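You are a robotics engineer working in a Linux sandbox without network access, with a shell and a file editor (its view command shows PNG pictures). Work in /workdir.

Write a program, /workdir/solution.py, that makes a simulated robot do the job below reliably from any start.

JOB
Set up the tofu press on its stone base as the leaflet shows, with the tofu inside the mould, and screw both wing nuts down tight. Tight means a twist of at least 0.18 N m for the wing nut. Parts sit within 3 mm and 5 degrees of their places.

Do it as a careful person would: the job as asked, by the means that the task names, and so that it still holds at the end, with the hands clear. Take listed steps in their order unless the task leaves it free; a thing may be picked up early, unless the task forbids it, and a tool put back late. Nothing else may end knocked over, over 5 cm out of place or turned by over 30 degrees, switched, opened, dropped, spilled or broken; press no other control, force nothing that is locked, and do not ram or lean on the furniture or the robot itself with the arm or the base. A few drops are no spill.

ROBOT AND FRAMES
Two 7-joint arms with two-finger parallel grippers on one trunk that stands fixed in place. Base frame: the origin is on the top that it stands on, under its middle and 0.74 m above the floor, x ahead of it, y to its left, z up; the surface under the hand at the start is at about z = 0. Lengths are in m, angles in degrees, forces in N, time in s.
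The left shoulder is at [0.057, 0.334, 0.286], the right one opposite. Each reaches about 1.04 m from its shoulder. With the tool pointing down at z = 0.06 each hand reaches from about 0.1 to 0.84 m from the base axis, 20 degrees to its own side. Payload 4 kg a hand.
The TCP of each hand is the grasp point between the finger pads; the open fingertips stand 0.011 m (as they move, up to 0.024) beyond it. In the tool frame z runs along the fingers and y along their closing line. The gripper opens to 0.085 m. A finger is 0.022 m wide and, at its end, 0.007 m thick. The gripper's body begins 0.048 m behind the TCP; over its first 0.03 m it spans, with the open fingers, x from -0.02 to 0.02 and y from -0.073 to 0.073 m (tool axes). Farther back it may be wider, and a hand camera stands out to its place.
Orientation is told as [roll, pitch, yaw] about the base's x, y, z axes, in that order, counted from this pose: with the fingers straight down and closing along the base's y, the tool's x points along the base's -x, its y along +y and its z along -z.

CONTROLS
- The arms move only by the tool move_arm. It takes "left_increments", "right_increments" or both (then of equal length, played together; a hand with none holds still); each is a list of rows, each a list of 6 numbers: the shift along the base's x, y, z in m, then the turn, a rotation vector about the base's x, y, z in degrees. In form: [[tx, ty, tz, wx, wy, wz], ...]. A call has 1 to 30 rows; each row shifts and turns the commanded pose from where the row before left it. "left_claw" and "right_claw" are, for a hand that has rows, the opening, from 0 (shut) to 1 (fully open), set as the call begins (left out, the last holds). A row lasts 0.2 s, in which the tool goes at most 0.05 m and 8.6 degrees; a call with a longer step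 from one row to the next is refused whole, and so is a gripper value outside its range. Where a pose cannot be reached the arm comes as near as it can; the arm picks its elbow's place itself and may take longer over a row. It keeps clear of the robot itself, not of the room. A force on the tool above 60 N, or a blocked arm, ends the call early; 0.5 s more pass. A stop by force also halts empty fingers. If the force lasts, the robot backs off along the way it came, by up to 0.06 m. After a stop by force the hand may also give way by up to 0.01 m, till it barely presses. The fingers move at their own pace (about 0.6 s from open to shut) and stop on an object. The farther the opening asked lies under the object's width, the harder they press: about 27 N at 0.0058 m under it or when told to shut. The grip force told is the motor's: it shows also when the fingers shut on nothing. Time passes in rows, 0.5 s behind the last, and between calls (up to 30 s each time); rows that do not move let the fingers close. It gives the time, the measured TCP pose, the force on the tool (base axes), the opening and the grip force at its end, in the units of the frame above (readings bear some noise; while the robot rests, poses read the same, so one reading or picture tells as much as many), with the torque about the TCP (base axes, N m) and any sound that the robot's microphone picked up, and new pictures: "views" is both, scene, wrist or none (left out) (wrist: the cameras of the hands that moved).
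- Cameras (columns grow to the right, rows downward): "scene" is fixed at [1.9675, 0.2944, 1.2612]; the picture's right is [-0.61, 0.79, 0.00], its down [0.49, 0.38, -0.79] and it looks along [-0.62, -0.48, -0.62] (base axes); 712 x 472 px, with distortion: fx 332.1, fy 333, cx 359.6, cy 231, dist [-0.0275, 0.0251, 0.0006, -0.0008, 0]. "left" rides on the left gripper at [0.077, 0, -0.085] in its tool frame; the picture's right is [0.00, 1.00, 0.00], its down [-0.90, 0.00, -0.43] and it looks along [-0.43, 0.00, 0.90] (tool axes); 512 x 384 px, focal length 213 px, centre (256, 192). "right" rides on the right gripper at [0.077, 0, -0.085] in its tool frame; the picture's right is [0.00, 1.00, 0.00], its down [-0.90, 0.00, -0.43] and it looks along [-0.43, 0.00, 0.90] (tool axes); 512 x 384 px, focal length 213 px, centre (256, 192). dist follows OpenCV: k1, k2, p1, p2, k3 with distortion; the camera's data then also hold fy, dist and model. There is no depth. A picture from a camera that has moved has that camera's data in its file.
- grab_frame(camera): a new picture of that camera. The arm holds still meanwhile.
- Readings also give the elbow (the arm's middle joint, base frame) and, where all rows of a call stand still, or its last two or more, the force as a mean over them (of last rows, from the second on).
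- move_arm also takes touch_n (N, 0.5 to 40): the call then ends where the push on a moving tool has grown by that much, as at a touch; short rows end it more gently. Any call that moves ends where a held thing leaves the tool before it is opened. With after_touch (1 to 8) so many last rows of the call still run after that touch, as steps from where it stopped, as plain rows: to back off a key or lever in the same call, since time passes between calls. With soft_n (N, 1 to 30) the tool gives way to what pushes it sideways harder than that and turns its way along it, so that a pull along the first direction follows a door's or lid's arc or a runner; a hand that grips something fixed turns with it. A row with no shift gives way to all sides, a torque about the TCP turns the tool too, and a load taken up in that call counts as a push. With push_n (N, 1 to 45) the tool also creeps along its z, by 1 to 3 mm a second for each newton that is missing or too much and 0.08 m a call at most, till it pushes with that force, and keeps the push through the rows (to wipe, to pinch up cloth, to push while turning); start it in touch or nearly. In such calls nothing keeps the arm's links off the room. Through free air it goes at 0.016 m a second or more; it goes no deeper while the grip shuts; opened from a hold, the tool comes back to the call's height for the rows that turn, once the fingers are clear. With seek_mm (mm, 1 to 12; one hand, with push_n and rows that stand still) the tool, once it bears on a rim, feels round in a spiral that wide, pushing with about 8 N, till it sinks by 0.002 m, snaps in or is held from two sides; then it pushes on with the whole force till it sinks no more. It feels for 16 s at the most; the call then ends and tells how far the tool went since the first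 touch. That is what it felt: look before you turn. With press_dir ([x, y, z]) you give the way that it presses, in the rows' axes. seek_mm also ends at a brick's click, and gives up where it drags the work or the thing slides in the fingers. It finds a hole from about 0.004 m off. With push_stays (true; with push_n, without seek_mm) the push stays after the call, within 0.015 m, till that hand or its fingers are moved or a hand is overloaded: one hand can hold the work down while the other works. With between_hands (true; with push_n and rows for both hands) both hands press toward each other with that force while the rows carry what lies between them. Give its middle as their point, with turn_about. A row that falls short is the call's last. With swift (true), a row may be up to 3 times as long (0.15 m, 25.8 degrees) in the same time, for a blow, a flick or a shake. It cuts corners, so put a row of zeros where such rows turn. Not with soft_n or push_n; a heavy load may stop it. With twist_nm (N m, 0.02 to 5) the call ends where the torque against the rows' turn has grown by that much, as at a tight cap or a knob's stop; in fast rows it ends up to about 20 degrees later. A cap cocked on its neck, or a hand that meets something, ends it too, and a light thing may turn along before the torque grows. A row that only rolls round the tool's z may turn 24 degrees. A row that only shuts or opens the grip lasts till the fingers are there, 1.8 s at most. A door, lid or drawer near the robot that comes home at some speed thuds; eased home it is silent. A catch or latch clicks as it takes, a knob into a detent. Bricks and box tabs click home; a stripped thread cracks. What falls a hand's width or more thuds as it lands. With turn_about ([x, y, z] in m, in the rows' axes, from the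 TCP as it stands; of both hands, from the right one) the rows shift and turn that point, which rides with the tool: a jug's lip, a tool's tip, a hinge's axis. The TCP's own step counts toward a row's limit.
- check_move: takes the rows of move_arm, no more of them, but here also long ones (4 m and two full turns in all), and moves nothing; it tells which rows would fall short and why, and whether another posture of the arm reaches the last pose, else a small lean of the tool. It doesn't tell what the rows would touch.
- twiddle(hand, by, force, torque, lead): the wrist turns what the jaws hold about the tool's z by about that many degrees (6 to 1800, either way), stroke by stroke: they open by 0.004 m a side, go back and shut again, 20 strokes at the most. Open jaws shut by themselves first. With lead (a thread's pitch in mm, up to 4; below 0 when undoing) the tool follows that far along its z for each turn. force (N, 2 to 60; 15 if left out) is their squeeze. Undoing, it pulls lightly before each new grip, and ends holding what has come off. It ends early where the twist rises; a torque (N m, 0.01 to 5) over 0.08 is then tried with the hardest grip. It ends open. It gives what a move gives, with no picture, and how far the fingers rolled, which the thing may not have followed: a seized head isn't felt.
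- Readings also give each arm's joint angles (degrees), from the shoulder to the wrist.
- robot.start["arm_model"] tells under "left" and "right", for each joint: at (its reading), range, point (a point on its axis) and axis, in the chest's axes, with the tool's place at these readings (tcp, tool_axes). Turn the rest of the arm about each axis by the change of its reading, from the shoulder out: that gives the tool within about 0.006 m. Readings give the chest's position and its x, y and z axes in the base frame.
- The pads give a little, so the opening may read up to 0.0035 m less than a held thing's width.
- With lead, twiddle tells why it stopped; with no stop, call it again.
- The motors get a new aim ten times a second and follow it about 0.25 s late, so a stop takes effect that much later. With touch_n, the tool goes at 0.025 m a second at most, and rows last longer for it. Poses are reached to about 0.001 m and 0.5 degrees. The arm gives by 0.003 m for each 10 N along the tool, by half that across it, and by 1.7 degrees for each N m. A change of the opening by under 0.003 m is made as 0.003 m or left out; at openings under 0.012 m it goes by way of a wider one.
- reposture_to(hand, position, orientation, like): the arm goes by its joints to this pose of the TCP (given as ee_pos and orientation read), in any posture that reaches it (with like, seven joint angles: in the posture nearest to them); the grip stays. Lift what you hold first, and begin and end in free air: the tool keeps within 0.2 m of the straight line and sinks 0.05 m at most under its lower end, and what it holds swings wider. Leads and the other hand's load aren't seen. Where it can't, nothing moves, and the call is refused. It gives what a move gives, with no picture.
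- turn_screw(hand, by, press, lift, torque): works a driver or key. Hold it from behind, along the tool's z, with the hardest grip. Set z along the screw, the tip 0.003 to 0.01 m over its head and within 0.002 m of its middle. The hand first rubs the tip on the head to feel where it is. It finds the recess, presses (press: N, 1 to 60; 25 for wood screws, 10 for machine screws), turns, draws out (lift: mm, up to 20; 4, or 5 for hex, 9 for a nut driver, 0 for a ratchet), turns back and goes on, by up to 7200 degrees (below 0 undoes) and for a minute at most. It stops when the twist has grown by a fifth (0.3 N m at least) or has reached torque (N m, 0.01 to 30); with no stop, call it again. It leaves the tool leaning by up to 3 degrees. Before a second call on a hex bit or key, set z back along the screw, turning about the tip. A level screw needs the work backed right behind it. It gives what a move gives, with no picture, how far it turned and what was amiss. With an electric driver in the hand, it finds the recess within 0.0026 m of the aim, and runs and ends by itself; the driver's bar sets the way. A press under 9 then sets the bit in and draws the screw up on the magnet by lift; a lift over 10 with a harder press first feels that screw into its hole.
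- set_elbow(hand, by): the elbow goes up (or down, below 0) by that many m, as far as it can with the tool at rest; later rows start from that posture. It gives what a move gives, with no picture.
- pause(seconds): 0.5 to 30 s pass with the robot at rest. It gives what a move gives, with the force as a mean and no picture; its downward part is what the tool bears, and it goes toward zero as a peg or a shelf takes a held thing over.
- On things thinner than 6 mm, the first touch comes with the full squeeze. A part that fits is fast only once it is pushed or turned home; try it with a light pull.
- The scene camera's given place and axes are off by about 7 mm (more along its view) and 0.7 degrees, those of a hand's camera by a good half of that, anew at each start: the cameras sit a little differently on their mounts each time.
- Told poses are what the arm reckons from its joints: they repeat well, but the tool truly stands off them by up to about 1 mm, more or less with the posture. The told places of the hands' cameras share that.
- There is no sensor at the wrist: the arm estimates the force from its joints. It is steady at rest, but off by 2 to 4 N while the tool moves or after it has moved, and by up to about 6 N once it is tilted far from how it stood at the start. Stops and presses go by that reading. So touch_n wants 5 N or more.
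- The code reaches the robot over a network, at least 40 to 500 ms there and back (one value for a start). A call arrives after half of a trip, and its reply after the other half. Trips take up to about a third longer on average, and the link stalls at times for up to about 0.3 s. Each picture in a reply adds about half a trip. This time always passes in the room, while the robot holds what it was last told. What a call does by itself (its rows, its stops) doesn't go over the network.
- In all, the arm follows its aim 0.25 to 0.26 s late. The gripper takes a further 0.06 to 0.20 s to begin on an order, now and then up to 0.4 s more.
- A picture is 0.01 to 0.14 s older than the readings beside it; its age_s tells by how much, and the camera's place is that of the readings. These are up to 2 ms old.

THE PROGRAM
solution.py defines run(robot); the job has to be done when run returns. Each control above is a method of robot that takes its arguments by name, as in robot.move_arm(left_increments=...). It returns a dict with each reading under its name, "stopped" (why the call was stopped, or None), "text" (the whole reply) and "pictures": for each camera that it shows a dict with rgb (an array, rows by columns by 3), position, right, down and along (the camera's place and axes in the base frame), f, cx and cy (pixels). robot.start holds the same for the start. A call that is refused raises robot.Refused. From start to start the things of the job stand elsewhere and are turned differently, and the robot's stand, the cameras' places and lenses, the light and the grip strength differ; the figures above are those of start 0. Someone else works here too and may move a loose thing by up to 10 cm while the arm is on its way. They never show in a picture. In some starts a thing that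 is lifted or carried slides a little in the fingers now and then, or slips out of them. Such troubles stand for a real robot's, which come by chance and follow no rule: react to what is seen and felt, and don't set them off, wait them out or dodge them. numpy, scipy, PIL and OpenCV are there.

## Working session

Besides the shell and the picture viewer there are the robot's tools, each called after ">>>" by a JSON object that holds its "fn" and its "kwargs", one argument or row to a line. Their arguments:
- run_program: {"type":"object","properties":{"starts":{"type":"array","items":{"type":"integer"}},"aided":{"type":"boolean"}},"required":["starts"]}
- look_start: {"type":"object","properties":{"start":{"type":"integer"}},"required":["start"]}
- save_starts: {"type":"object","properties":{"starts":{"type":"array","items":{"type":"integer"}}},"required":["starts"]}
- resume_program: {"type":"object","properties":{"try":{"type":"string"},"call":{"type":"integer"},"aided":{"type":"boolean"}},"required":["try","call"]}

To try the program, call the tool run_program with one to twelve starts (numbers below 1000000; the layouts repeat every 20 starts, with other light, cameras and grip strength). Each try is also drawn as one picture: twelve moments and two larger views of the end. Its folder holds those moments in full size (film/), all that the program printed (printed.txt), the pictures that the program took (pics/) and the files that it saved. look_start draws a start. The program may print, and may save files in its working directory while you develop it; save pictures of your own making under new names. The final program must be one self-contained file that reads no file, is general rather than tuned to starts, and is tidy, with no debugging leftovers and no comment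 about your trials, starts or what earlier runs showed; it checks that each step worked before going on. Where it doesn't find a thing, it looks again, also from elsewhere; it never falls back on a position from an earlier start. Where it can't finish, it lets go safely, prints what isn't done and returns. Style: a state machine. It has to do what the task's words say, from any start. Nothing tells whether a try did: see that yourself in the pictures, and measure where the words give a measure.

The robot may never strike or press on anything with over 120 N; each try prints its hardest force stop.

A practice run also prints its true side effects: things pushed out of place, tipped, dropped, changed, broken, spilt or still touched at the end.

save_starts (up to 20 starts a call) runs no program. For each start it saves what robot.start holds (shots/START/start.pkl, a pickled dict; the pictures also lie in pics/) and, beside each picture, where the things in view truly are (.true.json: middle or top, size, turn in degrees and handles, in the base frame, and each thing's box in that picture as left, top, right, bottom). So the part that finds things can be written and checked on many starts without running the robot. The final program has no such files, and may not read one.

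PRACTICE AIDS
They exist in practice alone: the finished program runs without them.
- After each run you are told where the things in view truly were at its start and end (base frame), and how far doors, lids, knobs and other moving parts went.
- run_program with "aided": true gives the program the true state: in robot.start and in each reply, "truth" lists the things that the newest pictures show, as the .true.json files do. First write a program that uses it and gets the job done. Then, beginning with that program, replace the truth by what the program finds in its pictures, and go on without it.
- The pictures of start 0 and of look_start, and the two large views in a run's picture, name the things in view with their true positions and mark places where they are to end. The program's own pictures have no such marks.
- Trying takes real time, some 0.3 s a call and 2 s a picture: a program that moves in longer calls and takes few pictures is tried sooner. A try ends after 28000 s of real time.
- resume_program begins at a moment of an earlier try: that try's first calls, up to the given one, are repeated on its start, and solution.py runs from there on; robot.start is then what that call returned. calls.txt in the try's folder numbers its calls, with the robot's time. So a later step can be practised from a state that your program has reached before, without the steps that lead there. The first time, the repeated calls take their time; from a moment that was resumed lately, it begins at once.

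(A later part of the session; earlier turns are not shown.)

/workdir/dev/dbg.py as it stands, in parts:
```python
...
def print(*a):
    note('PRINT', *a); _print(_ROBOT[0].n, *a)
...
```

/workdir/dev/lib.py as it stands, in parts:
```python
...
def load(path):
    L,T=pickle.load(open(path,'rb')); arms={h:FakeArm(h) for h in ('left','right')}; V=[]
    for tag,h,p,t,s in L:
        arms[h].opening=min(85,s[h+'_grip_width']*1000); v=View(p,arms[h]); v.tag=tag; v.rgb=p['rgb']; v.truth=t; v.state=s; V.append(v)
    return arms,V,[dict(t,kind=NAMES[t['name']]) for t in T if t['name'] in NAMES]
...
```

```bash
cd /workdir && cat src/c_vision.py src/e_arm.py
```

```text
# ---------------------------------------------------------------- pictures and the edges in them

class View:
    """A picture from a hand's camera. error is the small twist by which the hand stood off its told pose."""

    def __init__(self, picture, arm):
        self.arm = arm
        self.hand_shape = hand_model(round(arm.opening))
        self.image = cv2.GaussianBlur(np.float32(picture["rgb"]) / 110, (0, 0), 0.6)
        self.focal = picture["f"]
        self.middle = np.array([picture["cx"], picture["cy"]]) - 0.5
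        axes = Rotation.from_matrix(np.c_[picture["right"], picture["down"], picture["along"]]).as_matrix()
        self.told = pose(picture["position"], axes) @ inverse(CAMERA)
        self.error = np.zeros(6)

    @property
    def hand(self):
        return twisted(self.told, self.error)

    @property
    def camera(self):
        return self.hand @ self.arm.mount

    def project(self, points):
        local = apply(inverse(self.camera), points)
        local[:, 2] = np.maximum(local[:, 2], MM)
        return local[:, :2] / local[:, 2:] * self.focal + self.middle, local

    def sample(self, pixels, interpolation=cv2.INTER_LINEAR):
        flat = np.float32(pixels).reshape(len(pixels), -1, 2)
        colours = cv2.remap(self.image, flat, None, interpolation, borderMode=cv2.BORDER_REPLICATE)
        return colours.reshape(*pixels.shape[:-1], 3)

    def in_sight(self, points, others):
        """Which points lie in the picture, hidden neither by the hand nor by the other things."""
        pixels, local = self.project(points)
        height, width = self.image.shape[:2]
        seen = (local[:, 2] > 0.02) & (pixels > 3).all(1) & (pixels < (width - 4, height - 4)).all(1)
        eye = self.camera[:3, 3]
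        covers = [(self.hand_shape.solids[2:], self.hand, self.arm.outline_margin)]
        for solids, place, margin in covers + [(other.shape.solids, other.pose, -0.3 * MM) for other in others]:
            back = inverse(place)
            seen[seen] = ~blocked(solids, apply(back, eye), apply(back, points[seen]), margin)
        return seen

    def masked(self, things=(), floor=0.0):
        """The picture with a fourth layer: 0 where the hand shows, or what stands up above floor; 1 elsewhere."""
        mask = np.pad(np.ones(np.array(self.image.shape[:2]) - 2, np.float32), 1)
        pieces = [apply(self.hand, solid.corners) for solid in self.hand_shape.solids[2:]]
        pieces += [apply(thing.pose, solid.corners) for thing in things for solid in thing.shape.solids]
        for corners in pieces:
            pixels, local = self.project(corners)
            if local[:, 2].max() > 0.02 and corners[:, 2].max() > floor + 14 * MM:
                cv2.fillConvexPoly(mask, cv2.convexHull(np.int32(pixels.clip(-9000, 9000))), 0)
        return np.dstack([np.sqrt(self.image + 0.05), cv2.erode(mask, np.ones((4, 4)))])

    def facing_edges(self, shape, place):
        """Indices of the model's edge points that face the camera and that it does not hide itself."""
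        eye = apply(inverse(place), self.camera[:3, 3])
        a, b = (((eye - shape.points) * face).sum(1) > 0 for face in (shape.face_a, shape.face_b))
        facing = np.flatnonzero(np.where(shape.rounded, a != b, a | b))
        return facing[~blocked(shape.solids, eye, shape.points[facing], -0.1 * MM)]

    def visible_edges(self, thing, scene):
        facing = self.facing_edges(thing.shape, thing.pose)
        others = [other for other in scene if other is not thing]
        return facing[self.in_sight(apply(thing.pose, thing.shape.points[facing]), others)]

    def track(self, thing, chosen, reach):
        """Looks for the picture's edge up to reach pixels to either side of the chosen model points."""
        points = apply(thing.pose, thing.shape.points[chosen])
        pixels, local = self.project(points)
        along = unit(self.project(points + 0.1 * MM * thing.shape.tangents[chosen] @ thing.pose[:3, :3].T)[0] - pixels)
        across = along[:, ::-1] * (-1, 1)
        steps = np.arange(-reach - 1, reach + 1.01, 0.5)
        grid = (pixels[:, None, None] + steps[:, None, None] * across[:, None, None]
                + np.arange(-1.5, 2)[:, None] * along[:, None, None])
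        patch = self.sample(grid, cv2.INTER_CUBIC)
        profile = patch.mean(2)
        slope = np.linalg.norm(profile[:, 2:] - profile[:, :-2], axis=2)
        before, here, after = slope[:, :-2], slope[:, 1:-1], slope[:, 2:]
        steps = steps[2:-2]
        lengthwise = np.linalg.norm(patch[:, 2:-2, -1] - patch[:, 2:-2, 0], axis=2) / 3
        strength = (here > before) * (here >= after) * np.maximum(here - 1.5 * lengthwise, 0)
        merit = np.sqrt(strength) * np.exp(-(steps / reach) ** 2)
        best = np.arange(len(points)), merit.argmax(1)
        bend = np.minimum(before[best] - 2 * here[best] + after[best], -1e-6)
        offset = steps[best[1]] + np.clip((before[best] - after[best]) / bend, -1, 1) / 4
        gradient = np.c_[across, -(across * local[:, :2]).sum(1) / local[:, 2]] * self.focal / local[:, 2:]
        return Edges(points, pixels, along, offset, strength[best], gradient @ self.camera[:3, :3].T)


Edges = namedtuple("Edges", "points pixels along offset strength gradient")


def crowded(tracks):
    """Per track, the edge points that have a parallel neighbour too near to be told apart from it."""
    pixels, along = np.vstack([edges.pixels for edges in tracks]), np.vstack([edges.along for edges in tracks])
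    a, b = cKDTree(pixels).query_pairs(4.5, output_type="ndarray").T
    apart = np.abs(((pixels[b] - pixels[a]) * along[a, ::-1] * (-1, 1)).sum(1))
    close = (np.abs((along[a] * along[b]).sum(1)) > 0.95) & (apart > 0.5) & (apart < 2.6)
    marked = np.zeros(len(pixels), bool)
    marked[a[close]] = marked[b[close]] = True
    return np.split(marked, np.cumsum([len(edges.pixels) for edges in tracks])[:-1])


def support(views, thing, scene):
    """The share of a thing's visible edges that the pictures bear out. It is low if little of it can be seen."""
    hits, facing = [], 0
    for view in views:
        facing += len(view.facing_edges(thing.shape, thing.pose))
        chosen = view.visible_edges(thing, scene)
        if len(chosen):
            edges = view.track(thing, chosen, 3)
            hits += list(np.clip(edges.strength / 0.08, 0, 1) * np.exp(-edges.offset ** 4))
    return sum(hits) / max(len(hits), 0.5 * facing / len(views), 1)


def tint(views, thing, scene):
    """A thing's redness, yellowness and brightness at points all over it, against the grey of the stone."""
    colours = [np.zeros((0, 3))]
    for view in views:
        points = apply(thing.pose, thing.shape.core)
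        points = points[view.in_sight(points, [other for other in scene if other is not thing])]
        if len(points):
            colours.append(view.sample(view.project(points)[0]) / view.arm.grey)
    red, green, blue = np.vstack(colours).T + 0.01
    return np.log(red / green), np.log(green / blue), green


# ---------------------------------------------------------------- fitting models to edges

# How far (mm, degrees) a view's pose may give way in a fit.
RIGID, FIRM, LOOSE = (0.01, 0.001), (0.3, 0.03), (2.5, 0.5)


class Body:
    """Things that move as one in a fit. The first is expected at a pose, give or take mm and degrees in axes."""

    def __init__(self, things, mm, degrees, expected=None, axes=np.eye(3)):
        self.things = things
        self.expected = things[0].pose if expected is None else expected
        self.stiffness = stiffness(mm, degrees, axes)

    def move(self, twist):
        origin = pose(self.things[0].pose[:3, 3])
        change = twisted(origin, twist) @ inverse(origin)
        for thing in self.things:
            thing.pose = change @ thing.pose


def stiffness(mm, degrees, axes=np.eye(3)):
    spread = np.r_[np.ones(3) * mm * MM, np.radians(np.ones(3) * degrees)]
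    turned = np.kron(np.eye(2), axes)
    return turned @ np.diag(spread ** -2) @ turned.T


def fit(views, bodies, scene, reaches=(4, 3, 3, 2, 2), view_play=FIRM, calibrate=None):
    """Moves the bodies, the views' errors and, to calibrate it, an arm's camera mount till models and edges agree."""
    unknowns = [*bodies, *views, calibrate]
    slot = {id(unknown): np.arange(6) + 6 * number for number, unknown in enumerate(unknowns)}
    members = [(body, thing) for body in bodies for thing in body.things]
    for round_, reach in enumerate(reaches):
        if round_ in (0, len(reaches) // 2):
            chosen = {(view, thing): view.visible_edges(thing, scene) for view in views for _, thing in members}
        normal, pull = np.zeros((6 * len(unknowns),) * 2), np.zeros(6 * len(unknowns))

        def hold(unknown, spring, stretch):
            normal[np.ix_(slot[id(unknown)], slot[id(unknown)])] += spring
            pull[slot[id(unknown)]] += spring @ stretch

        for view, play in zip(views, np.broadcast_to(view_play, (len(views), 2))):
            shown = [(body, thing) for body, thing in members if len(chosen[view, thing])]
            tracks = [view.track(thing, chosen[view, thing], reach) for _, thing in shown]
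            for (body, _), edges, unclear in zip(shown, tracks, crowded(tracks) if tracks else []):
                weight = (np.minimum(edges.strength / 0.25, 1) ** 2 * np.where(unclear, 0.1, 1)
                          / (1 + (edges.offset / (0.35 * reach)) ** 2) ** 2)
                about = [np.c_[edges.gradient, np.cross(edges.points - origin[:3, 3], edges.gradient)]
                         for origin in (body.things[0].pose, view.hand, view.camera)]
                to_hand = np.kron(np.eye(2), view.hand[:3, :3]) * (view.arm is calibrate)
                jacobian = np.c_[about[0], -about[1], -about[2] @ to_hand]
                columns = np.r_[slot[id(body)], slot[id(view)], slot[id(calibrate)]]
                normal[np.ix_(columns, columns)] += jacobian.T @ (jacobian * weight[:, None])
                pull[columns] += jacobian.T @ (weight * edges.offset)
            hold(view, stiffness(*play), -view.error)
        for body in bodies:
            hold(body, body.stiffness, twist_between(body.things[0].pose, body.expected))
        hold(calibrate, stiffness(5, 0.5), twist_between(calibrate.mount if calibrate else CAMERA, CAMERA))
        step = np.linalg.solve(normal, pull)
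        for body in bodies:
            body.move(step[slot[id(body)]])
        for view in views:
            view.error = view.error + step[slot[id(view)]]
        if calibrate:
            calibrate.mount = twisted(calibrate.mount, step[slot[id(calibrate)]])


# ---------------------------------------------------------------- the arms

class Trouble(Exception):
    """A step did not work as it should."""


class Lost(Trouble):
    """The part has to be searched for."""


class Displaced(Trouble):
    """The press has to be searched for."""


def hand_rotation(yaw, lean=0.0):
    """Fingers down, the hand leaning away from its camera's side by lean degrees."""
    return turn(Z, yaw) @ turn(Y, lean) @ TOOL_DOWN


def split_yaw(rotation):
    """A hand's rotation as its yaw about the upright and the tilt that goes before it."""
    _, _, z, w = Rotation.from_matrix(rotation @ TOOL_DOWN).as_quat()
    yaw = np.degrees(2 * np.arctan2(z, w))
    return yaw, Rotation.from_matrix(turn(Z, -yaw) @ rotation @ TOOL_DOWN).as_rotvec()


def rows_through(poses):
    twists = [twist_between(a, b) for a, b in zip(poses, poses[1:])]
    return [[*map(float, twist[:3]), *map(float, np.degrees(twist[3:]))] for twist in twists]


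class Arm:
    UPPER_ARM, FOREARM, HAND = 0.4208, 0.3143, 0.3095
    ROWS_PER_CALL = 30

    def __init__(self, robot, name):
        self.robot, self.name = robot, name
        self.side = 1 if name == "left" else -1
        self.shoulder = np.array([0.057, 0.334 * self.side, 0.286])
        self.mount = CAMERA
        self.outline_margin = 8 * MM
        self.grey = np.ones(3)
        self.offsets = [np.zeros(3)]
        self.read(robot.start)

    def read(self, reply):
        def value(key):
            return np.array(reply[f"{self.name}_{key}"], float)
        self.told = value("ee_pos")
        rotation = Rotation.from_euler("xyz", value("orientation"), degrees=True).as_matrix() @ TOOL_DOWN
        self.pose = pose(self.told + np.median(self.offsets, axis=0), rotation)
        self.force, self.moment = value("ft_force"), value("moment")
        self.opening = float(np.clip(value("grip_width") / MM, 0, FULL_OPENING))
        self.squeeze = float(value("grasp_force"))
        swivel, *_, forearm_roll, pitch, hand_roll = value("joint angles")
        self.is_tangled = abs(swivel) > 75 or abs(forearm_roll) > 110 or pitch < 0
        self.joints = value("joint angles")  #DBG
        self.wrist_roll = hand_roll + forearm_roll * np.cos(np.radians(pitch))

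    def look(self):
        """Takes a picture. The camera's told place is the steadier reading of where the hand is."""
        view = View(self.robot.grab_frame(camera=self.name)["pictures"][self.name], self)
        self.offsets = self.offsets[-8:] + [view.told[:3, 3] - self.told]
        self.pose = view.told
        return view

    def play(self, rows, opening=None, **options):
        """Runs rows, in as many calls as they need. Returns why they were cut short, or None."""
        if opening is not None:
            options[f"{self.name}_claw"] = float(np.clip(opening / FULL_OPENING, 0, 1))
        for first in range(0, len(rows), self.ROWS_PER_CALL):
            options[f"{self.name}_increments"] = rows[first:first + self.ROWS_PER_CALL]
            reply = self.robot.move_arm(**options)
            self.read(reply)
            if reply["stopped"]:
                return reply["stopped"]
        return None

    def set_opening(self, opening):
        self.play([[0.0] * 6], opening)

    def easy_yaw(self, place):
        """The yaw at which the wrist is in the middle of its travel: the camera faces away from the shoulder."""
        return heading(place[:3, 3] - self.shoulder) + 180 * self.side

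    def wrist_strain(self, place):
        return wrap(split_yaw(place[:3, :3])[0] - self.easy_yaw(place))

    def route(self, waypoints, stride=0.035, swing=7.0, start=None):
        """Poses a row apart from here through the waypoints, turning the way round that the wrist allows."""
        poses = [self.pose if start is None else start]
        yaw, tilt = split_yaw(poses[0][:3, :3])
        about = self.easy_yaw(poses[0])
        if gap(poses[0], self.pose)[1] < 5:
            about -= self.side * self.wrist_roll
        yaw = about + wrap(yaw - about)
        for goal in waypoints:
            origin, goal_tilt = poses[-1][:3, 3], split_yaw(goal[:3, :3])[1]
            spin = self.easy_yaw(goal) + self.wrist_strain(goal) - yaw
            if gap(poses[-1], goal)[1] < 20:
                spin = wrap(spin)
            angle = abs(spin) + np.degrees(np.linalg.norm(goal_tilt - tilt))
            count = max(1, int(np.ceil(max(np.linalg.norm(goal[:3, 3] - origin) / stride, angle / swing))))
            for share in np.arange(1, count + 1) / count:
                leaning = Rotation.from_rotvec(tilt + share * (goal_tilt - tilt)).as_matrix()
                poses.append(pose(origin + share * (goal[:3, 3] - origin),
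                                  turn(Z, yaw + share * spin) @ leaning @ TOOL_DOWN))
            yaw, tilt = yaw + spin, goal_tilt
        return poses

    def slack(self, place):
        """How many degrees the joints stay short of their ends at a pose of the hand, with the elbow up."""
        axis = place[:3, 2]
        wrist = place[:3, 3] - self.HAND * axis - self.shoulder
        distance = np.linalg.norm(wrist)
        bend = (distance ** 2 - self.UPPER_ARM ** 2 - self.FOREARM ** 2) / (2 * self.UPPER_ARM * self.FOREARM)
        if abs(bend) >= 1:
            return -90.0
        outward = wrist / distance
        along = (distance ** 2 + self.UPPER_ARM ** 2 - self.FOREARM ** 2) / (2 * distance)
        elbow = along * outward + np.sqrt(self.UPPER_ARM ** 2 - along ** 2) * unit(Z - outward * outward[2])
        forearm = unit(wrist - elbow)
        sideways = unit(forearm - axis * (forearm @ axis))
        hinges = unit(np.cross([elbow, forearm], [forearm, axis]))
        cosines = bend, hinges[0] @ hinges[1], forearm @ axis, sideways @ place[:3, 0]
        bend, flip, pitch, roll = np.degrees(np.arccos(np.clip(cosines, -1, 1)))
        return min(2 * (145 - bend), bend - 10, 120 - flip, 117 - pitch, (165 - roll) / 2)

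    def can_reach(self, waypoints):
        rows = rows_through(self.route(waypoints, stride=0.4, swing=60))[:self.ROWS_PER_CALL]
        return "fall short" not in self.robot.check_move(**{f"{self.name}_increments": rows})["text"]

    def go(self, *waypoints, opening=None, stride=0.035, swing=7.0):
        """Moves through free air, and checks that the hand got there."""
        stopped = self.play(rows_through(self.route(waypoints, stride, swing)), opening)
        if stopped and "left the tool" in stopped and len(waypoints) == 1:
            stopped = self.play(rows_through(self.route(waypoints, stride, swing)))
        distance, angle = gap(self.pose, waypoints[-1])
        if stopped or distance > 6 * MM or angle > 3:
            raise Trouble(f"the {self.name} hand did not reach its goal ({stopped or 'out of reach'})")

    def change_posture(self, place, joints):
        angles = Rotation.from_matrix(place[:3, :3] @ TOOL_DOWN).as_euler("xyz", degrees=True)
        self.read(self.robot.reposture_to(hand=self.name, position=place[:3, 3].tolist(), orientation=angles.tolist(),
                                          like=joints))

    def feel(self, goal, touch=6.0, stride=0.004):
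        """Moves slowly toward goal. Returns whether it met something on the way."""
        return self.play(rows_through(self.route([goal], stride, 3.0)), touch_n=touch) is not None

    def turn_about_z(self, degrees, twist, about=(0, 0)):
        """Turns about an upright that stands so far beside the TCP. Returns whether that twist (N m) came up."""
        axis = pose(self.pose[:3, 3] + (about[0], about[1], 0))
        angles = np.linspace(0, degrees, int(abs(degrees) / 3) + 2)
        poses = [axis @ flat_pose(0, 0, 0, angle) @ inverse(axis) @ self.pose for angle in angles]
        return self.play(rows_through(poses), twist_nm=twist) is not None


def viewing_pose(target, yaw, slant, distance, roll=0, above=0):
    """The hand's pose whose camera sees target, above its axis by so many degrees, from slant degrees off upright."""
    sight = hand_rotation(yaw, CAMERA_TILT - slant) @ CAMERA[:3, :3] @ turn(Z, roll)
    return pose(target - distance * sight[:, 2], sight @ turn(X, -above)) @ inverse(CAMERA)
```

```bash
cd /workdir && ./n 035_start6 255 345 "stray|stroke|slides|twists"
```

```text
 255 watch [0.79 0.54 0.65 0.7] chg [0.1 -0.1 -0.1 0. 0.1 -0.1] err [0.2 -0. 23.1 0.1 -0.2 0.1] F 2 T[-2 0 -1]/2
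 258 watch [0.79 0.53 0.65 0.69] chg [0. 0.1 -0. -0.1 0. -0.] err [0.2 -0.1 21.7 0.1 -0.2 0.] F 2 T[-2 1 -1]/2
 261 watch [0.77 0.53 0.61 0.67] chg [0.4 0.2 -0.5 -0.3 0.4 -0.1] err [-0.1 0.5 16.8 0.3 0.1 0.1] F 2 T[-1 1 -1]/2
 264 watch [0.79 0.42 0.63 0.64] chg [0.2 0.2 -0.3 -0.1 0.3 0.1] err [-0.3 -0.2 15.1 -0.1 0.4 0.1] F 2 T[-1 1 -1]/2
 267 watch [0.79 0.49 0.59 0.7] chg [-0.2 0.1 0.3 -0.1 -0.2 0.] err [-0.3 -0.1 13.1 -0.1 0.2 0.] F 1 T[-2 0 -1]/2
 270 watch [0.77 0.45 0.61 0.66] chg [0.3 -0.1 -0.3 0.1 0.3 -0.] err [-0.7 -0.2 8.6 -0.1 0.4 0.1] F 2 T[-1 1 -1]/2
 273 watch [0.79 0.44 0.6 0.68] chg [0.2 -0.1 -0.2 0. 0.1 -0.1] err [0. 0.3 10. 0.2 -0.2 0.1] F 2 T[-2 1 -1]/2
 276 watch [0.77 0.38 0.57 0.67] chg [0.2 0.1 -0.3 -0.1 0.3 -0.1] err [0. 0.3 5.3 0.2 0. 0.1] F 2 T[-2 1 -1]/2
 279 watch [0.78 0.42 0.58 0.64] chg [0.5 -0.1 -0.3 0.1 0.5 -0.] err [-0.8 -0.4 4.6 0.2 0.7 0.1] F 1 T[-1 1 -1]/1
 279 BLOCKED 5.49
 279 try_again long board
 280 lower long board
 282 watch [0.72 0.44 0.59 0.64] chg [0.3 0.1 -0.2 -0.2 0.3 -0.1] err [-0.5 0.8 12.8 0.3 0.8 0.2] F 0 T[-1 1 -1]/1
 285 watch [0.74 0.43 0.6 0.65] chg [0. 0.4 -0. -0.3 0.1 0.1] err [0.2 -0.3 14.1 0.2 0.1 -0.2] F 0 T[-1 1 -2]/2
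 288 watch [0.78 0.45 0.57 0.68] chg [-0.3 0.1 0.3 -0.1 -0.2 0.1] err [-0.2 0.1 8.5 0.2 0.2 -0.2] F 0 T[-2 2 -2]/2
 291 watch [0.76 0.42 0.56 0.68] chg [-0.3 -0. 0.2 0.1 -0.1 0.1] err [-0. -0.1 5.3 0.2 -0. -0.3] F 2 T[-1 1 -1]/2
 294 watch [0.77 0.41 0.55 0.67] chg [0. 0.3 0.3 -0.3 0.1 0.] err [-0. 0. 4.8 0.3 -0. -0.3] F 1 T[-1 0 -2]/2
 294 BLOCKED 4.81
 294 try_again long board
 295 stop: stopped in row 3 (left hand): it sank and bears again, or is held from two sides; the commanded pose is now the measured one
 295 SEEK [1.3 -0.1 1.4]
 295 lower long board
 297 watch [0.71 0.46 0.51 0.68] chg [0.4 0.8 -0.4 -0.8 0.5 -0.3] err [0.6 3.9 1.7 1.2 1.8 0.1] F 1 T[0 0 -1]/1
 300 watch [0.72 0.44 0.49 0.65] chg [0.7 0.2 -0.6 -0.3 0.6 0.1] err [-0.5 1.1 1.5 0.7 1. -0.] F 7 T[-2 1 -1]/0
 303 watch [0.75 0.35 0.45 0.53] chg [0.9 0.2 -0.3 -0.4 1.1 0.2] err [-0.2 -0. 1.4 0.2 0.4 -0.] F 13 T[-2 0 -1]/0
 303 release long board
 305 PRINT long board: the left hand did not reach its goal (out of reach)
 305 recover long board
 307 next_part long board
 309 examine long board
 316 examine 0.27 [545.76 -43.32 64.65] [0.02 0.03 1.] T[-44 17 -5]/0
 316 PRINT long board: it is not where it was seen
 316 recover long board
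 316 look_nearby long board
 325 next_part long board
 325 look_around long board
 336 crossbar [(0.81), (0.65), (0.64), (0.58)] [546.51 369.16 17.99]
 336 long board [(0.47), (0.45), (0.41), (0.39)] [590.91 212.34 33.18]
 336 short board [(0.63), (0.46), (0.44), (0.41)] [540.72 229.76 33.87]
 336 short board [(0.38), (0.35), (0.33), (0.3)] [456.33 138.84 33.1]
 336 wing nut [] 
 336 next_part long board
 336 examine long board
 342 examine 0.35 [589.19 235.12 31.04] [0.02 0.01 1.] T[-87 -261 29]/0
 342 PRINT long board: it is not where it was seen
 342 recover long board
 342 look_nearby long board
```

```bash
cd /workdir && ls runs/035_start6; sed -n '300,318p' runs/035_start6/calls.txt | cut -c1-330; cat dev/dbg.py; cat dev/show.py
```

```text
calls.txt
film
film.png
log.pkl
notes.txt
pics
printed.txt
snap.pkl
solution.py
300 418.9 s grab_frame
301 420.3 s move_arm
302 420.4 s grab_frame
303 420.7 s grab_frame
304 422.8 s move_arm
305 424.6 s move_arm
306 426.0 s move_arm
307 427.8 s move_arm
308 428.0 s check_move
309 432.5 s move_arm
310 432.7 s check_move
311 439.3 s move_arm
312 441.0 s move_arm
313 441.1 s grab_frame
314 441.4 s check_move
315 445.4 s move_arm
316 445.6 s grab_frame
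317 446.0 s check_move
318 450.9 s move_arm


import pickle as _pickle, time as _time
np.set_printoptions(precision=2, suppress=True, linewidth=200)
import os, copy
_LOG, _OUT, _ROBOT, _JOB, _SNAP = [], [], [], [], {}
def _snap():
    j = _JOB[0]; b = j.bench
    _SNAP[_ROBOT[0].n] = copy.deepcopy(dict(todo=j.todo, arm=j.arms.index(j.arm), arms=[(a.mount, a.grey, a.offsets) for a in j.arms],
        bench={k: [(t.kind, t.pose) for t in getattr(b, k)] for k in ('furnishings', 'loose', 'press', 'keep_out')}))
def _restore(j, spy):
    n, s = _pickle.load(open('/workdir/resume.pkl', 'rb')); spy.n = n
    j.todo = s['todo']; j.arm = j.arms[s['arm']]; j.uncalibrated = []
    for a, (a.mount, a.grey, a.offsets) in zip(j.arms, s['arms']): a.outline_margin = 1.5 * MM
    for k, L in s['bench'].items(): setattr(j.bench, k, [Thing(*t) for t in L])
def note(*a):
    if a[0] == 'next_part': _snap()
    with open('notes.txt', 'a') as f: f.write('%4d ' % _ROBOT[0].n + ' '.join('%.2f' % x if isinstance(x, float) else str(x) for x in a).replace('np.float64','') + '\n')
def record(view, things):
    _LOG.append(dict(n=view.n, hand=view.arm.name, camera=view.camera, told=view.told, error=view.error, mount=view.arm.mount, things=[(t.kind, t.pose.copy()) for t in things]))
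_NAMES={'stone press base':'base','drain board':'drain board','block of tofu':'tofu','pressing board':'pressing board','round pressure block':'block','press crossbar':'crossbar','long mould board':'long board','short mould board':'short board','wing nut':'wing nut'}
def TRUTH(view, part):
    T = [t for t in (_ROBOT[0].pics[view.n][2] or []) if _NAMES.get(t['name']) == part.kind]
    if not T: return ''
    t = min(T, key=lambda t: np.linalg.norm(t['centre'] - part.centre))
    return 'T%s/%d' % (np.int32(np.round((t['centre'] - part.centre) * 1000)), t['tilt'])
class _Spy:
    def __init__(s, robot):
        s.r = robot; s.Refused = robot.Refused; s.start = robot.start; s.n = 0; s.pics = {}; s.last = robot.start
    def __getattr__(s, name):
        def call(**k):
            s.n += 1
            o = getattr(s.r, name)(**k)
            if name == 'grab_frame':
                s.pics[s.n] = (k['camera'], {a: b for a, b in o['pictures'][k['camera']].items() if a != 'rgb'}, o.get('truth'), {a: b for a, b in s.last.items() if a not in ('pictures', 'text', 'arm_model', 'truth')})
            elif name == 'check_move':
                if 'short' in o['text']: note('   check:', o['text'][:200])
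            else:
                s.last = o
                if o['stopped'] and 'as much as was asked' not in o['stopped']: note('   stop:', o['stopped'])
                for line in o['text'].split('\n'):
                    if 'sound' in line or 'heard' in line: note('   SOUND', line)
            return o
        return call
_init = View.__init__
def _view_init(self, picture, arm):
    _init(self, picture, arm); self.n = _ROBOT[0].n
View.__init__ = _view_init
_print = print
def print(*a):
    note('PRINT', *a); _print(_ROBOT[0].n, *a)
_run = run
def run(robot):
    spy = _Spy(robot); _ROBOT[:] = [spy]; t0 = _time.process_time()
    try:
        _JOB.append(Job(spy))
        if os.path.exists('/workdir/resume.pkl') and robot.start['time'] > 1:
            _restore(_JOB[0], spy)
        _JOB[0].run()
    finally:
        note('cpu', _time.process_time() - t0, 'MB', __import__('resource').getrusage(0).ru_maxrss / 1e3)
        _pickle.dump((spy.pics, _LOG), open('log.pkl', 'wb')); _pickle.dump(_SNAP, open('snap.pkl', 'wb'))
# usage: show.py run call [call...] -> overlay of the recorded things on pictures (or plain picture)
exec(open('/workdir/dev/lib.py').read())
import os
run=sys.argv[1]; run=run if os.path.isdir(run) else sorted(glob.glob(f'/workdir/runs/{run}*'))[-1]
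def open_run(run):
    global P,R,FILES
    P,R=pickle.load(open(run+'/log.pkl','rb')); R={r['n']:r for r in R}
    FILES=dict(zip(P,sorted(glob.glob(run+'/pics/*[tf]t.png')+glob.glob(run+'/pics/*_right.png'),key=lambda f:int(os.path.basename(f).split('_')[0]))[-len(P):]))
open_run(run)
def view(n):
    h,p,t,s=P[n]; p=dict(p,rgb=cv2.imread(FILES[n])[:,:,::-1]) if 'rgb' not in p else p; a=FakeArm(h); a.opening=min(85,s[h+'_grip_width']*1000); a.outline_margin=1.5*MM; a.grey=np.ones(3); v=View(p,a); v.rgb=p['rgb']; v.truth=t; v.state=s; things=[]
    ms=[r['mount'] for r in R.values() if r['hand']==h]
    if ms: a.mount=ms[-1]
    if n in R:
        a.mount=R[n]['mount']; v.error=R[n]['error']; things=[Thing(k,T) for k,T in R[n]['things'] if k!='hand']
    return v,things
if __name__=='__main__' and len(sys.argv)>2:
    ims=[]; sc=float(os.environ.get('S',2)); crop=os.environ.get('C')
    for a in sys.argv[2:]:
        plain=a.endswith('p'); n=int(a.rstrip('p')); n=min(P,key=lambda k:abs(k-n))
        v,things=view(n); im=draw(v,[] if plain else things,scale=sc,crop=False)
        if crop:
            x0,y0,x1,y1=[int(int(c)*sc) for c in crop.split(',')]; im=im[y0:y1,x0:x1].copy()
        cv2.putText(im,str(n),(5,20),0,0.7,(0,0,255),2); ims.append(im)
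    cv2.imwrite('/workdir/v/s.png',tile(ims,2100))
```

```bash
cd /workdir && ls runs/035_start6/film; python - <<'E'
import pickle,numpy as np
np.set_printoptions(precision=3,suppress=True,linewidth=200)
P,R=pickle.load(open('runs/035_start6/log.pkl','rb'))
for n in (297,300,302,303,313,316):
    if n in P:
        s=P[n][3]; print(n,P[n][0],{k:s[k] for k in s if k.startswith('left') and any(w in k for w in ('pos','orient','joint','force','width'))})
E
S=2 python dev/show.py 035_start6 303 313 316 302
```

```text
00_0s.png
01_28s.png
02_70s.png
03_113s.png
04_148s.png
05_188s.png
06_254s.png
07_325s.png
08_406s.png
09_516s.png
10_726s.png
11_874s.png
297 right {'left_ee_pos': [0.4998, -0.0219, 0.1026], 'left_orientation': [-0.8, 4.4, 88.0], 'left_ft_force': [1.3, -0.1, 1.4], 'left_mean force': [-0.17, 1.2, 6.57], 'left_grip_width': 0.0101, 'left_grasp_force': 40.0, 'left_joint angles': [14.9, 50.7, -41.6, 80.7, 33.9, 57.8, 30.0], "left joints allow a turn about the tool's z of": [160.0, -270.0]}
300 right {'left_ee_pos': [0.5018, -0.0239, 0.1024], 'left_orientation': [-1.5, 3.3, 87.9], 'left_ft_force': [-1.9, 2.8, 7.3], 'left_grip_width': 0.0101, 'left_grasp_force': 39.7, 'left_joint angles': [16.3, 50.8, -40.8, 80.0, 34.6, 58.5, 29.2], "left joints allow a turn about the tool's z of": [160.0, -270.0]}
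302 left {'left_ee_pos': [0.5022, -0.025, 0.1024], 'left_orientation': [-2.2, 2.0, 88.0], 'left_ft_force': [-3.7, 4.3, 12.8], 'left_grip_width': 0.0101, 'left_grasp_force': 39.6, 'left_joint angles': [17.7, 50.7, -39.9, 79.5, 35.3, 59.2, 28.2], "left joints allow a turn about the tool's z of": [160.0, -270.0]}
303 right {'left_ee_pos': [0.5022, -0.025, 0.1024], 'left_orientation': [-2.2, 2.0, 88.0], 'left_ft_force': [-3.7, 4.3, 12.8], 'left_grip_width': 0.0101, 'left_grasp_force': 39.6, 'left_joint angles': [17.7, 50.7, -39.9, 79.5, 35.3, 59.2, 28.2], "left joints allow a turn about the tool's z of": [160.0, -270.0]}
313 right {'left_ee_pos': [0.3992, 0.4614, 0.3012], 'left_orientation': [0.1, 0.0, 89.8], 'left_ft_force': [1.3, 0.5, 1.1], 'left_grip_width': 0.085, 'left_grasp_force': 0.1, 'left_joint angles': [-59.9, 13.5, -47.7, 97.0, 10.4, 74.1, 100.3]}
316 right {'left_ee_pos': [0.3992, 0.4614, 0.3011], 'left_orientation': [0.1, 0.0, 89.8], 'left_ft_force': [1.3, 0.4, 1.0], 'left_grip_width': 0.085, 'left_grasp_force': 0.1, 'left_joint angles': [-59.9, 13.5, -47.7, 97.0, 10.4, 74.1, 100.3]}
```

View /workdir/v/s.png

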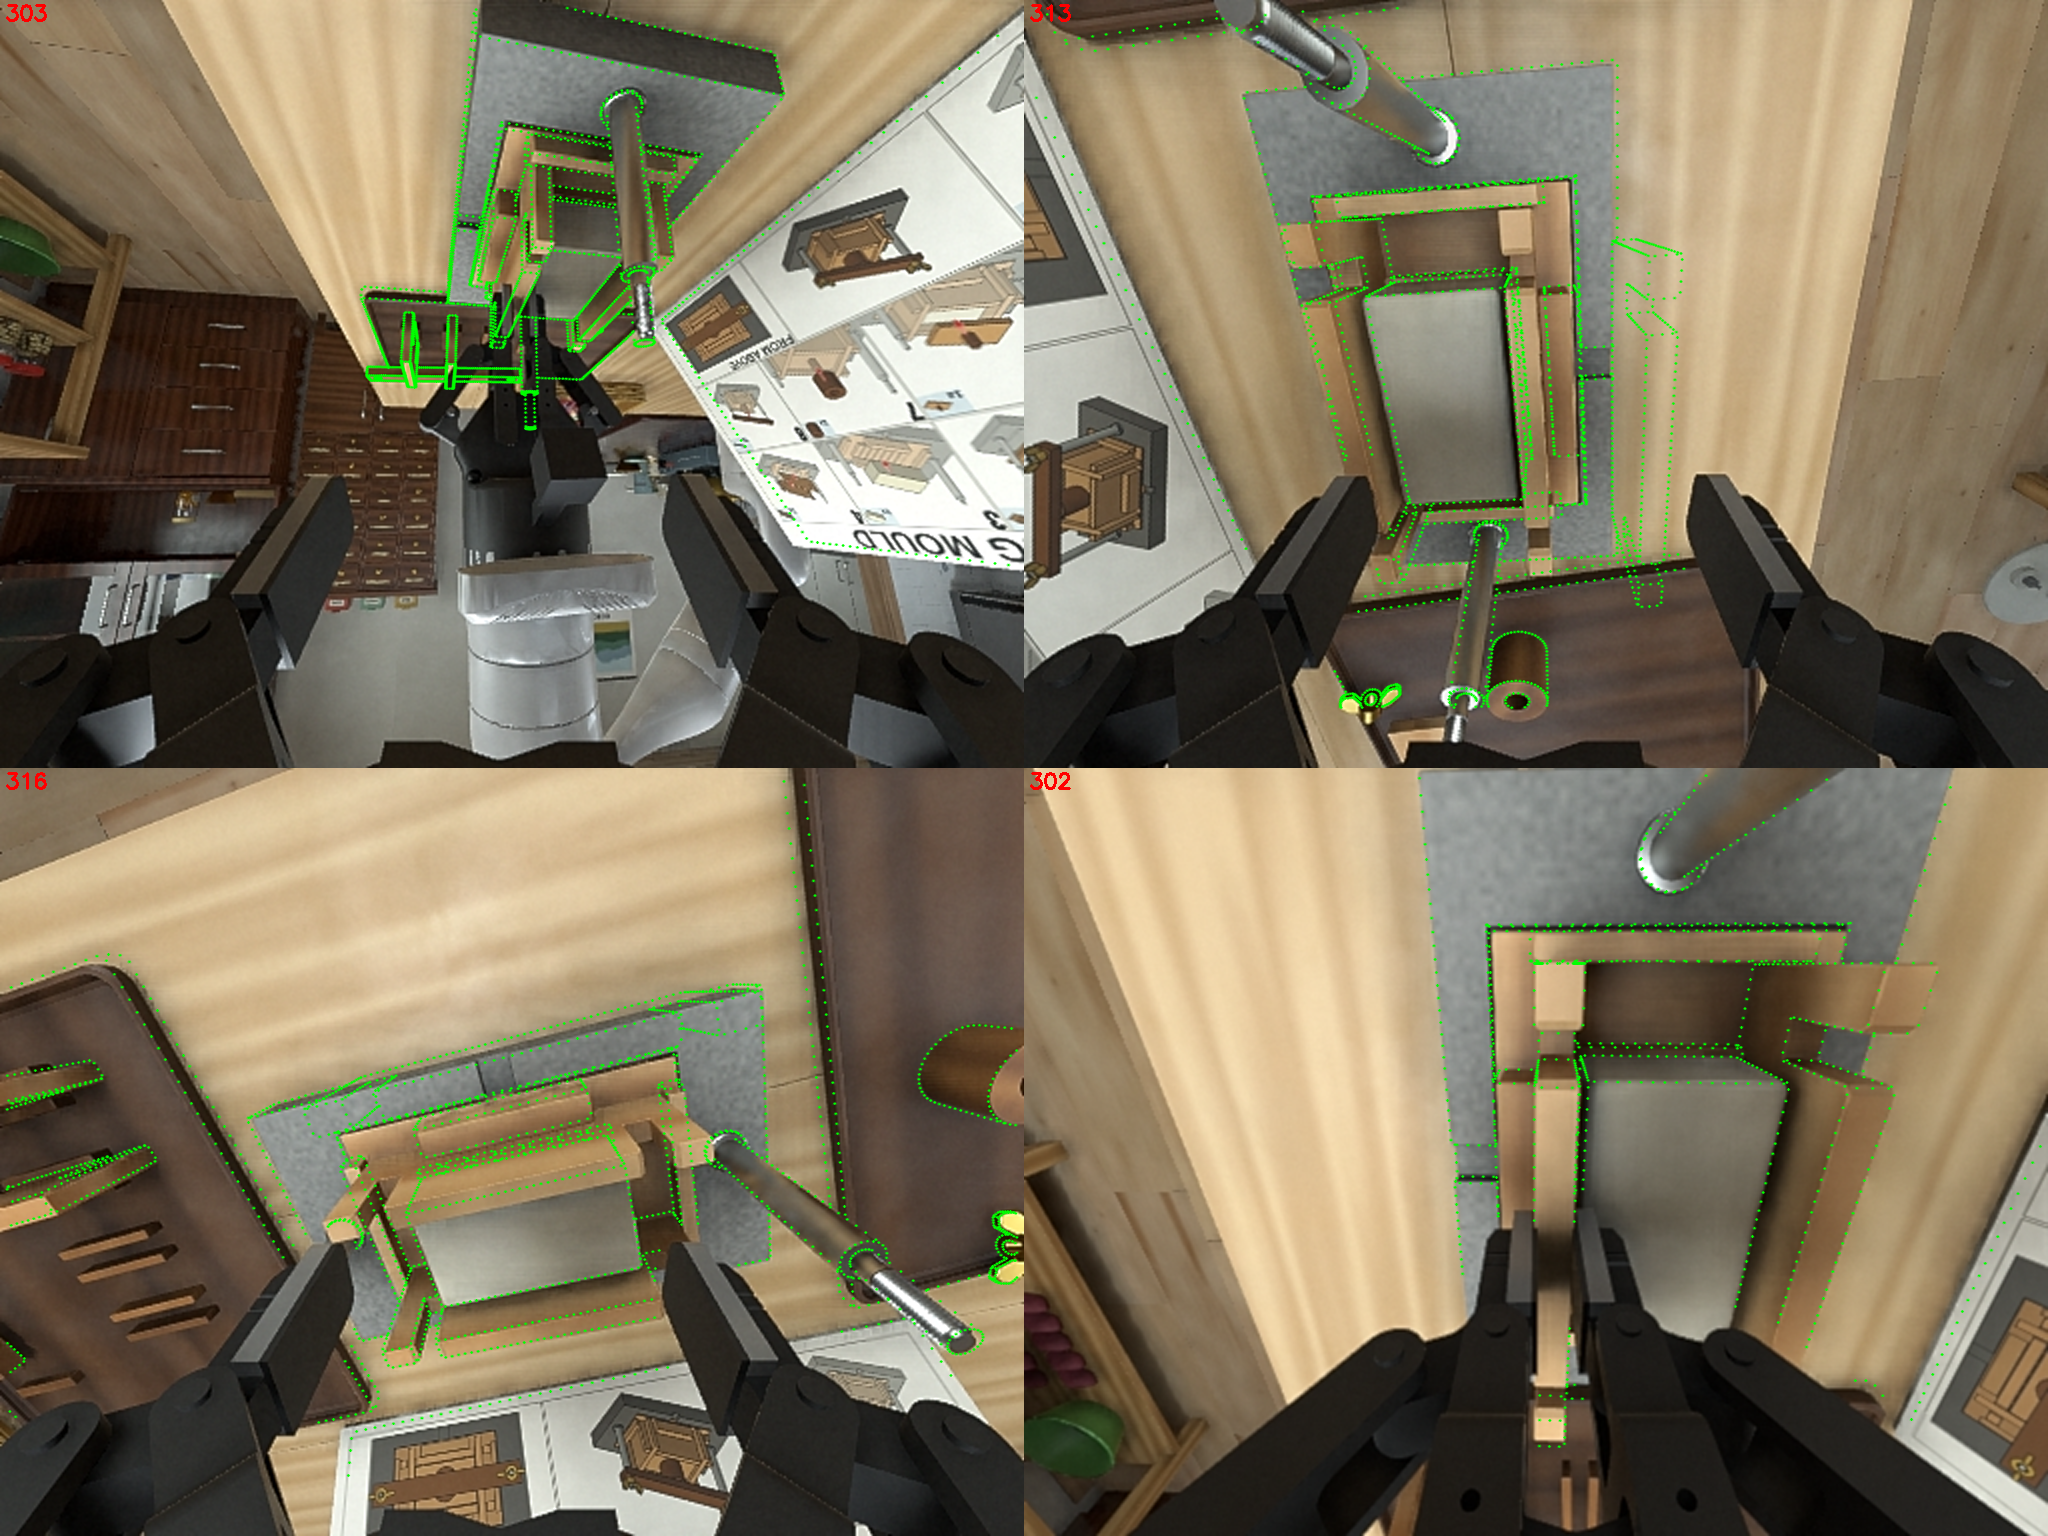

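```bash
cd /workdir && ./n 035_start16 0 115 "stray|stroke|slides|twists|next_part|recover"; S=2 python dev/show.py 035_start16 86 87 110 111
```

```text
 0 get_bearings drain board
 11 base 0.82
 29 cal [(0.83), (0.76), (0.83), (0.73), (0.73), (0.78)] [6.54 -2.97 -5.21 -4.6 -0.37 0.65]
 29 leaflet [(1.0), (0.4), (0.3), (0.29), (0.27), (0.22)] [208.66 16.14 136.22]
 29 tray [(0.89)] [486.78 -272.44 3.57]
 29 drain board [(0.73), (0.52), (0.49), (0.46)] [567.04 -270.51 19.94]
 29 tofu [(0.84), (0.52), (0.44), (0.35)] [456.23 -322.74 24.06]
 29 pressing board [(0.83), (0.43), (0.42), (0.4)] [374.92 -324.82 24.72]
 29 block [(0.88), (0.19), (0.15)] [450.6 -203.16 21.5]
 29 wing nut [(0.71), (0.24)] [342.34 -220.83 12.82]
 29 get_bearings drain board
 40 base 0.76
 58 cal [(0.69), (0.7), (0.79), (0.71), (0.66), (0.76)] [-2.26 -3.1 9.4 4.42 -8.87 4.36]
 58 tray [(0.75), (0.52), (0.51), (0.44)] [476.59 315.72 1.57]
 58 crossbar [(0.73), (0.63), (0.6), (0.3)] [494.8 409.72 18.98]
 58 long board [(0.63), (0.6), (0.5), (0.41)] [441.72 279.4 33.44]
 58 long board [(0.6), (0.41), (0.39)] [491.99 279.95 34.29]
 58 short board [(0.62), (0.51), (0.46), (0.44)] [541.85 281.11 34.41]
 58 short board [(0.51)] [592.35 281.89 33.54]
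 58 wing nut [(0.57)] [360.73 301.53 12.64]
 60 UNTANGLE left [-76.8 28.5 -83.2 96.8 28.8 80.6 79.4]
 60 RISE left [-76.8 28.5 -83.2 96.8 28.8 80.6 79.4]
 62 examine drain board
 68 examine 0.80 [566.77 -270.31 19.54] [-0. 0. 1.] T[0 0 -1]/0
 68 plan drain board
 68 plan [('right', 'fit', 0.0, 70, [469, 8, 20])]
 68 pick drain board
 75 pick 0.78 [0.39 0.11 1.04] 14.00 39.10 [-1.1 0.3 -0.3] T[0 1 -1]/0
 77 carry drain board
 82 spot [458 69 142] [0.13 -0.74 -0.66]
 82 lower drain board
 84 watch [0.82 0.25 0.35 0.19] chg [-0.2 -0.1 0.1 -0.2 -0.1 -0.1] err [1.9 -1.8 27.7 -0.5 -0. 0.8] F -1 T[1 1 0]/0
 87 PRINT drain board: the press is no longer where it was seen
 87 find_press drain board
 101 carry drain board
 106 spot [427 90 113] [0.1 -0.75 -0.65]
 106 lower drain board
 108 watch [0.81 0.24 0.33 0.14] chg [-0.1 -0. 0.2 0. -0. -0.] err [2. -1.2 27.9 0. -0.3 0.7] F -2 T[1 1 -1]/1
 111 PRINT drain board: the press is no longer where it was seen
 111 find_press drain board
```

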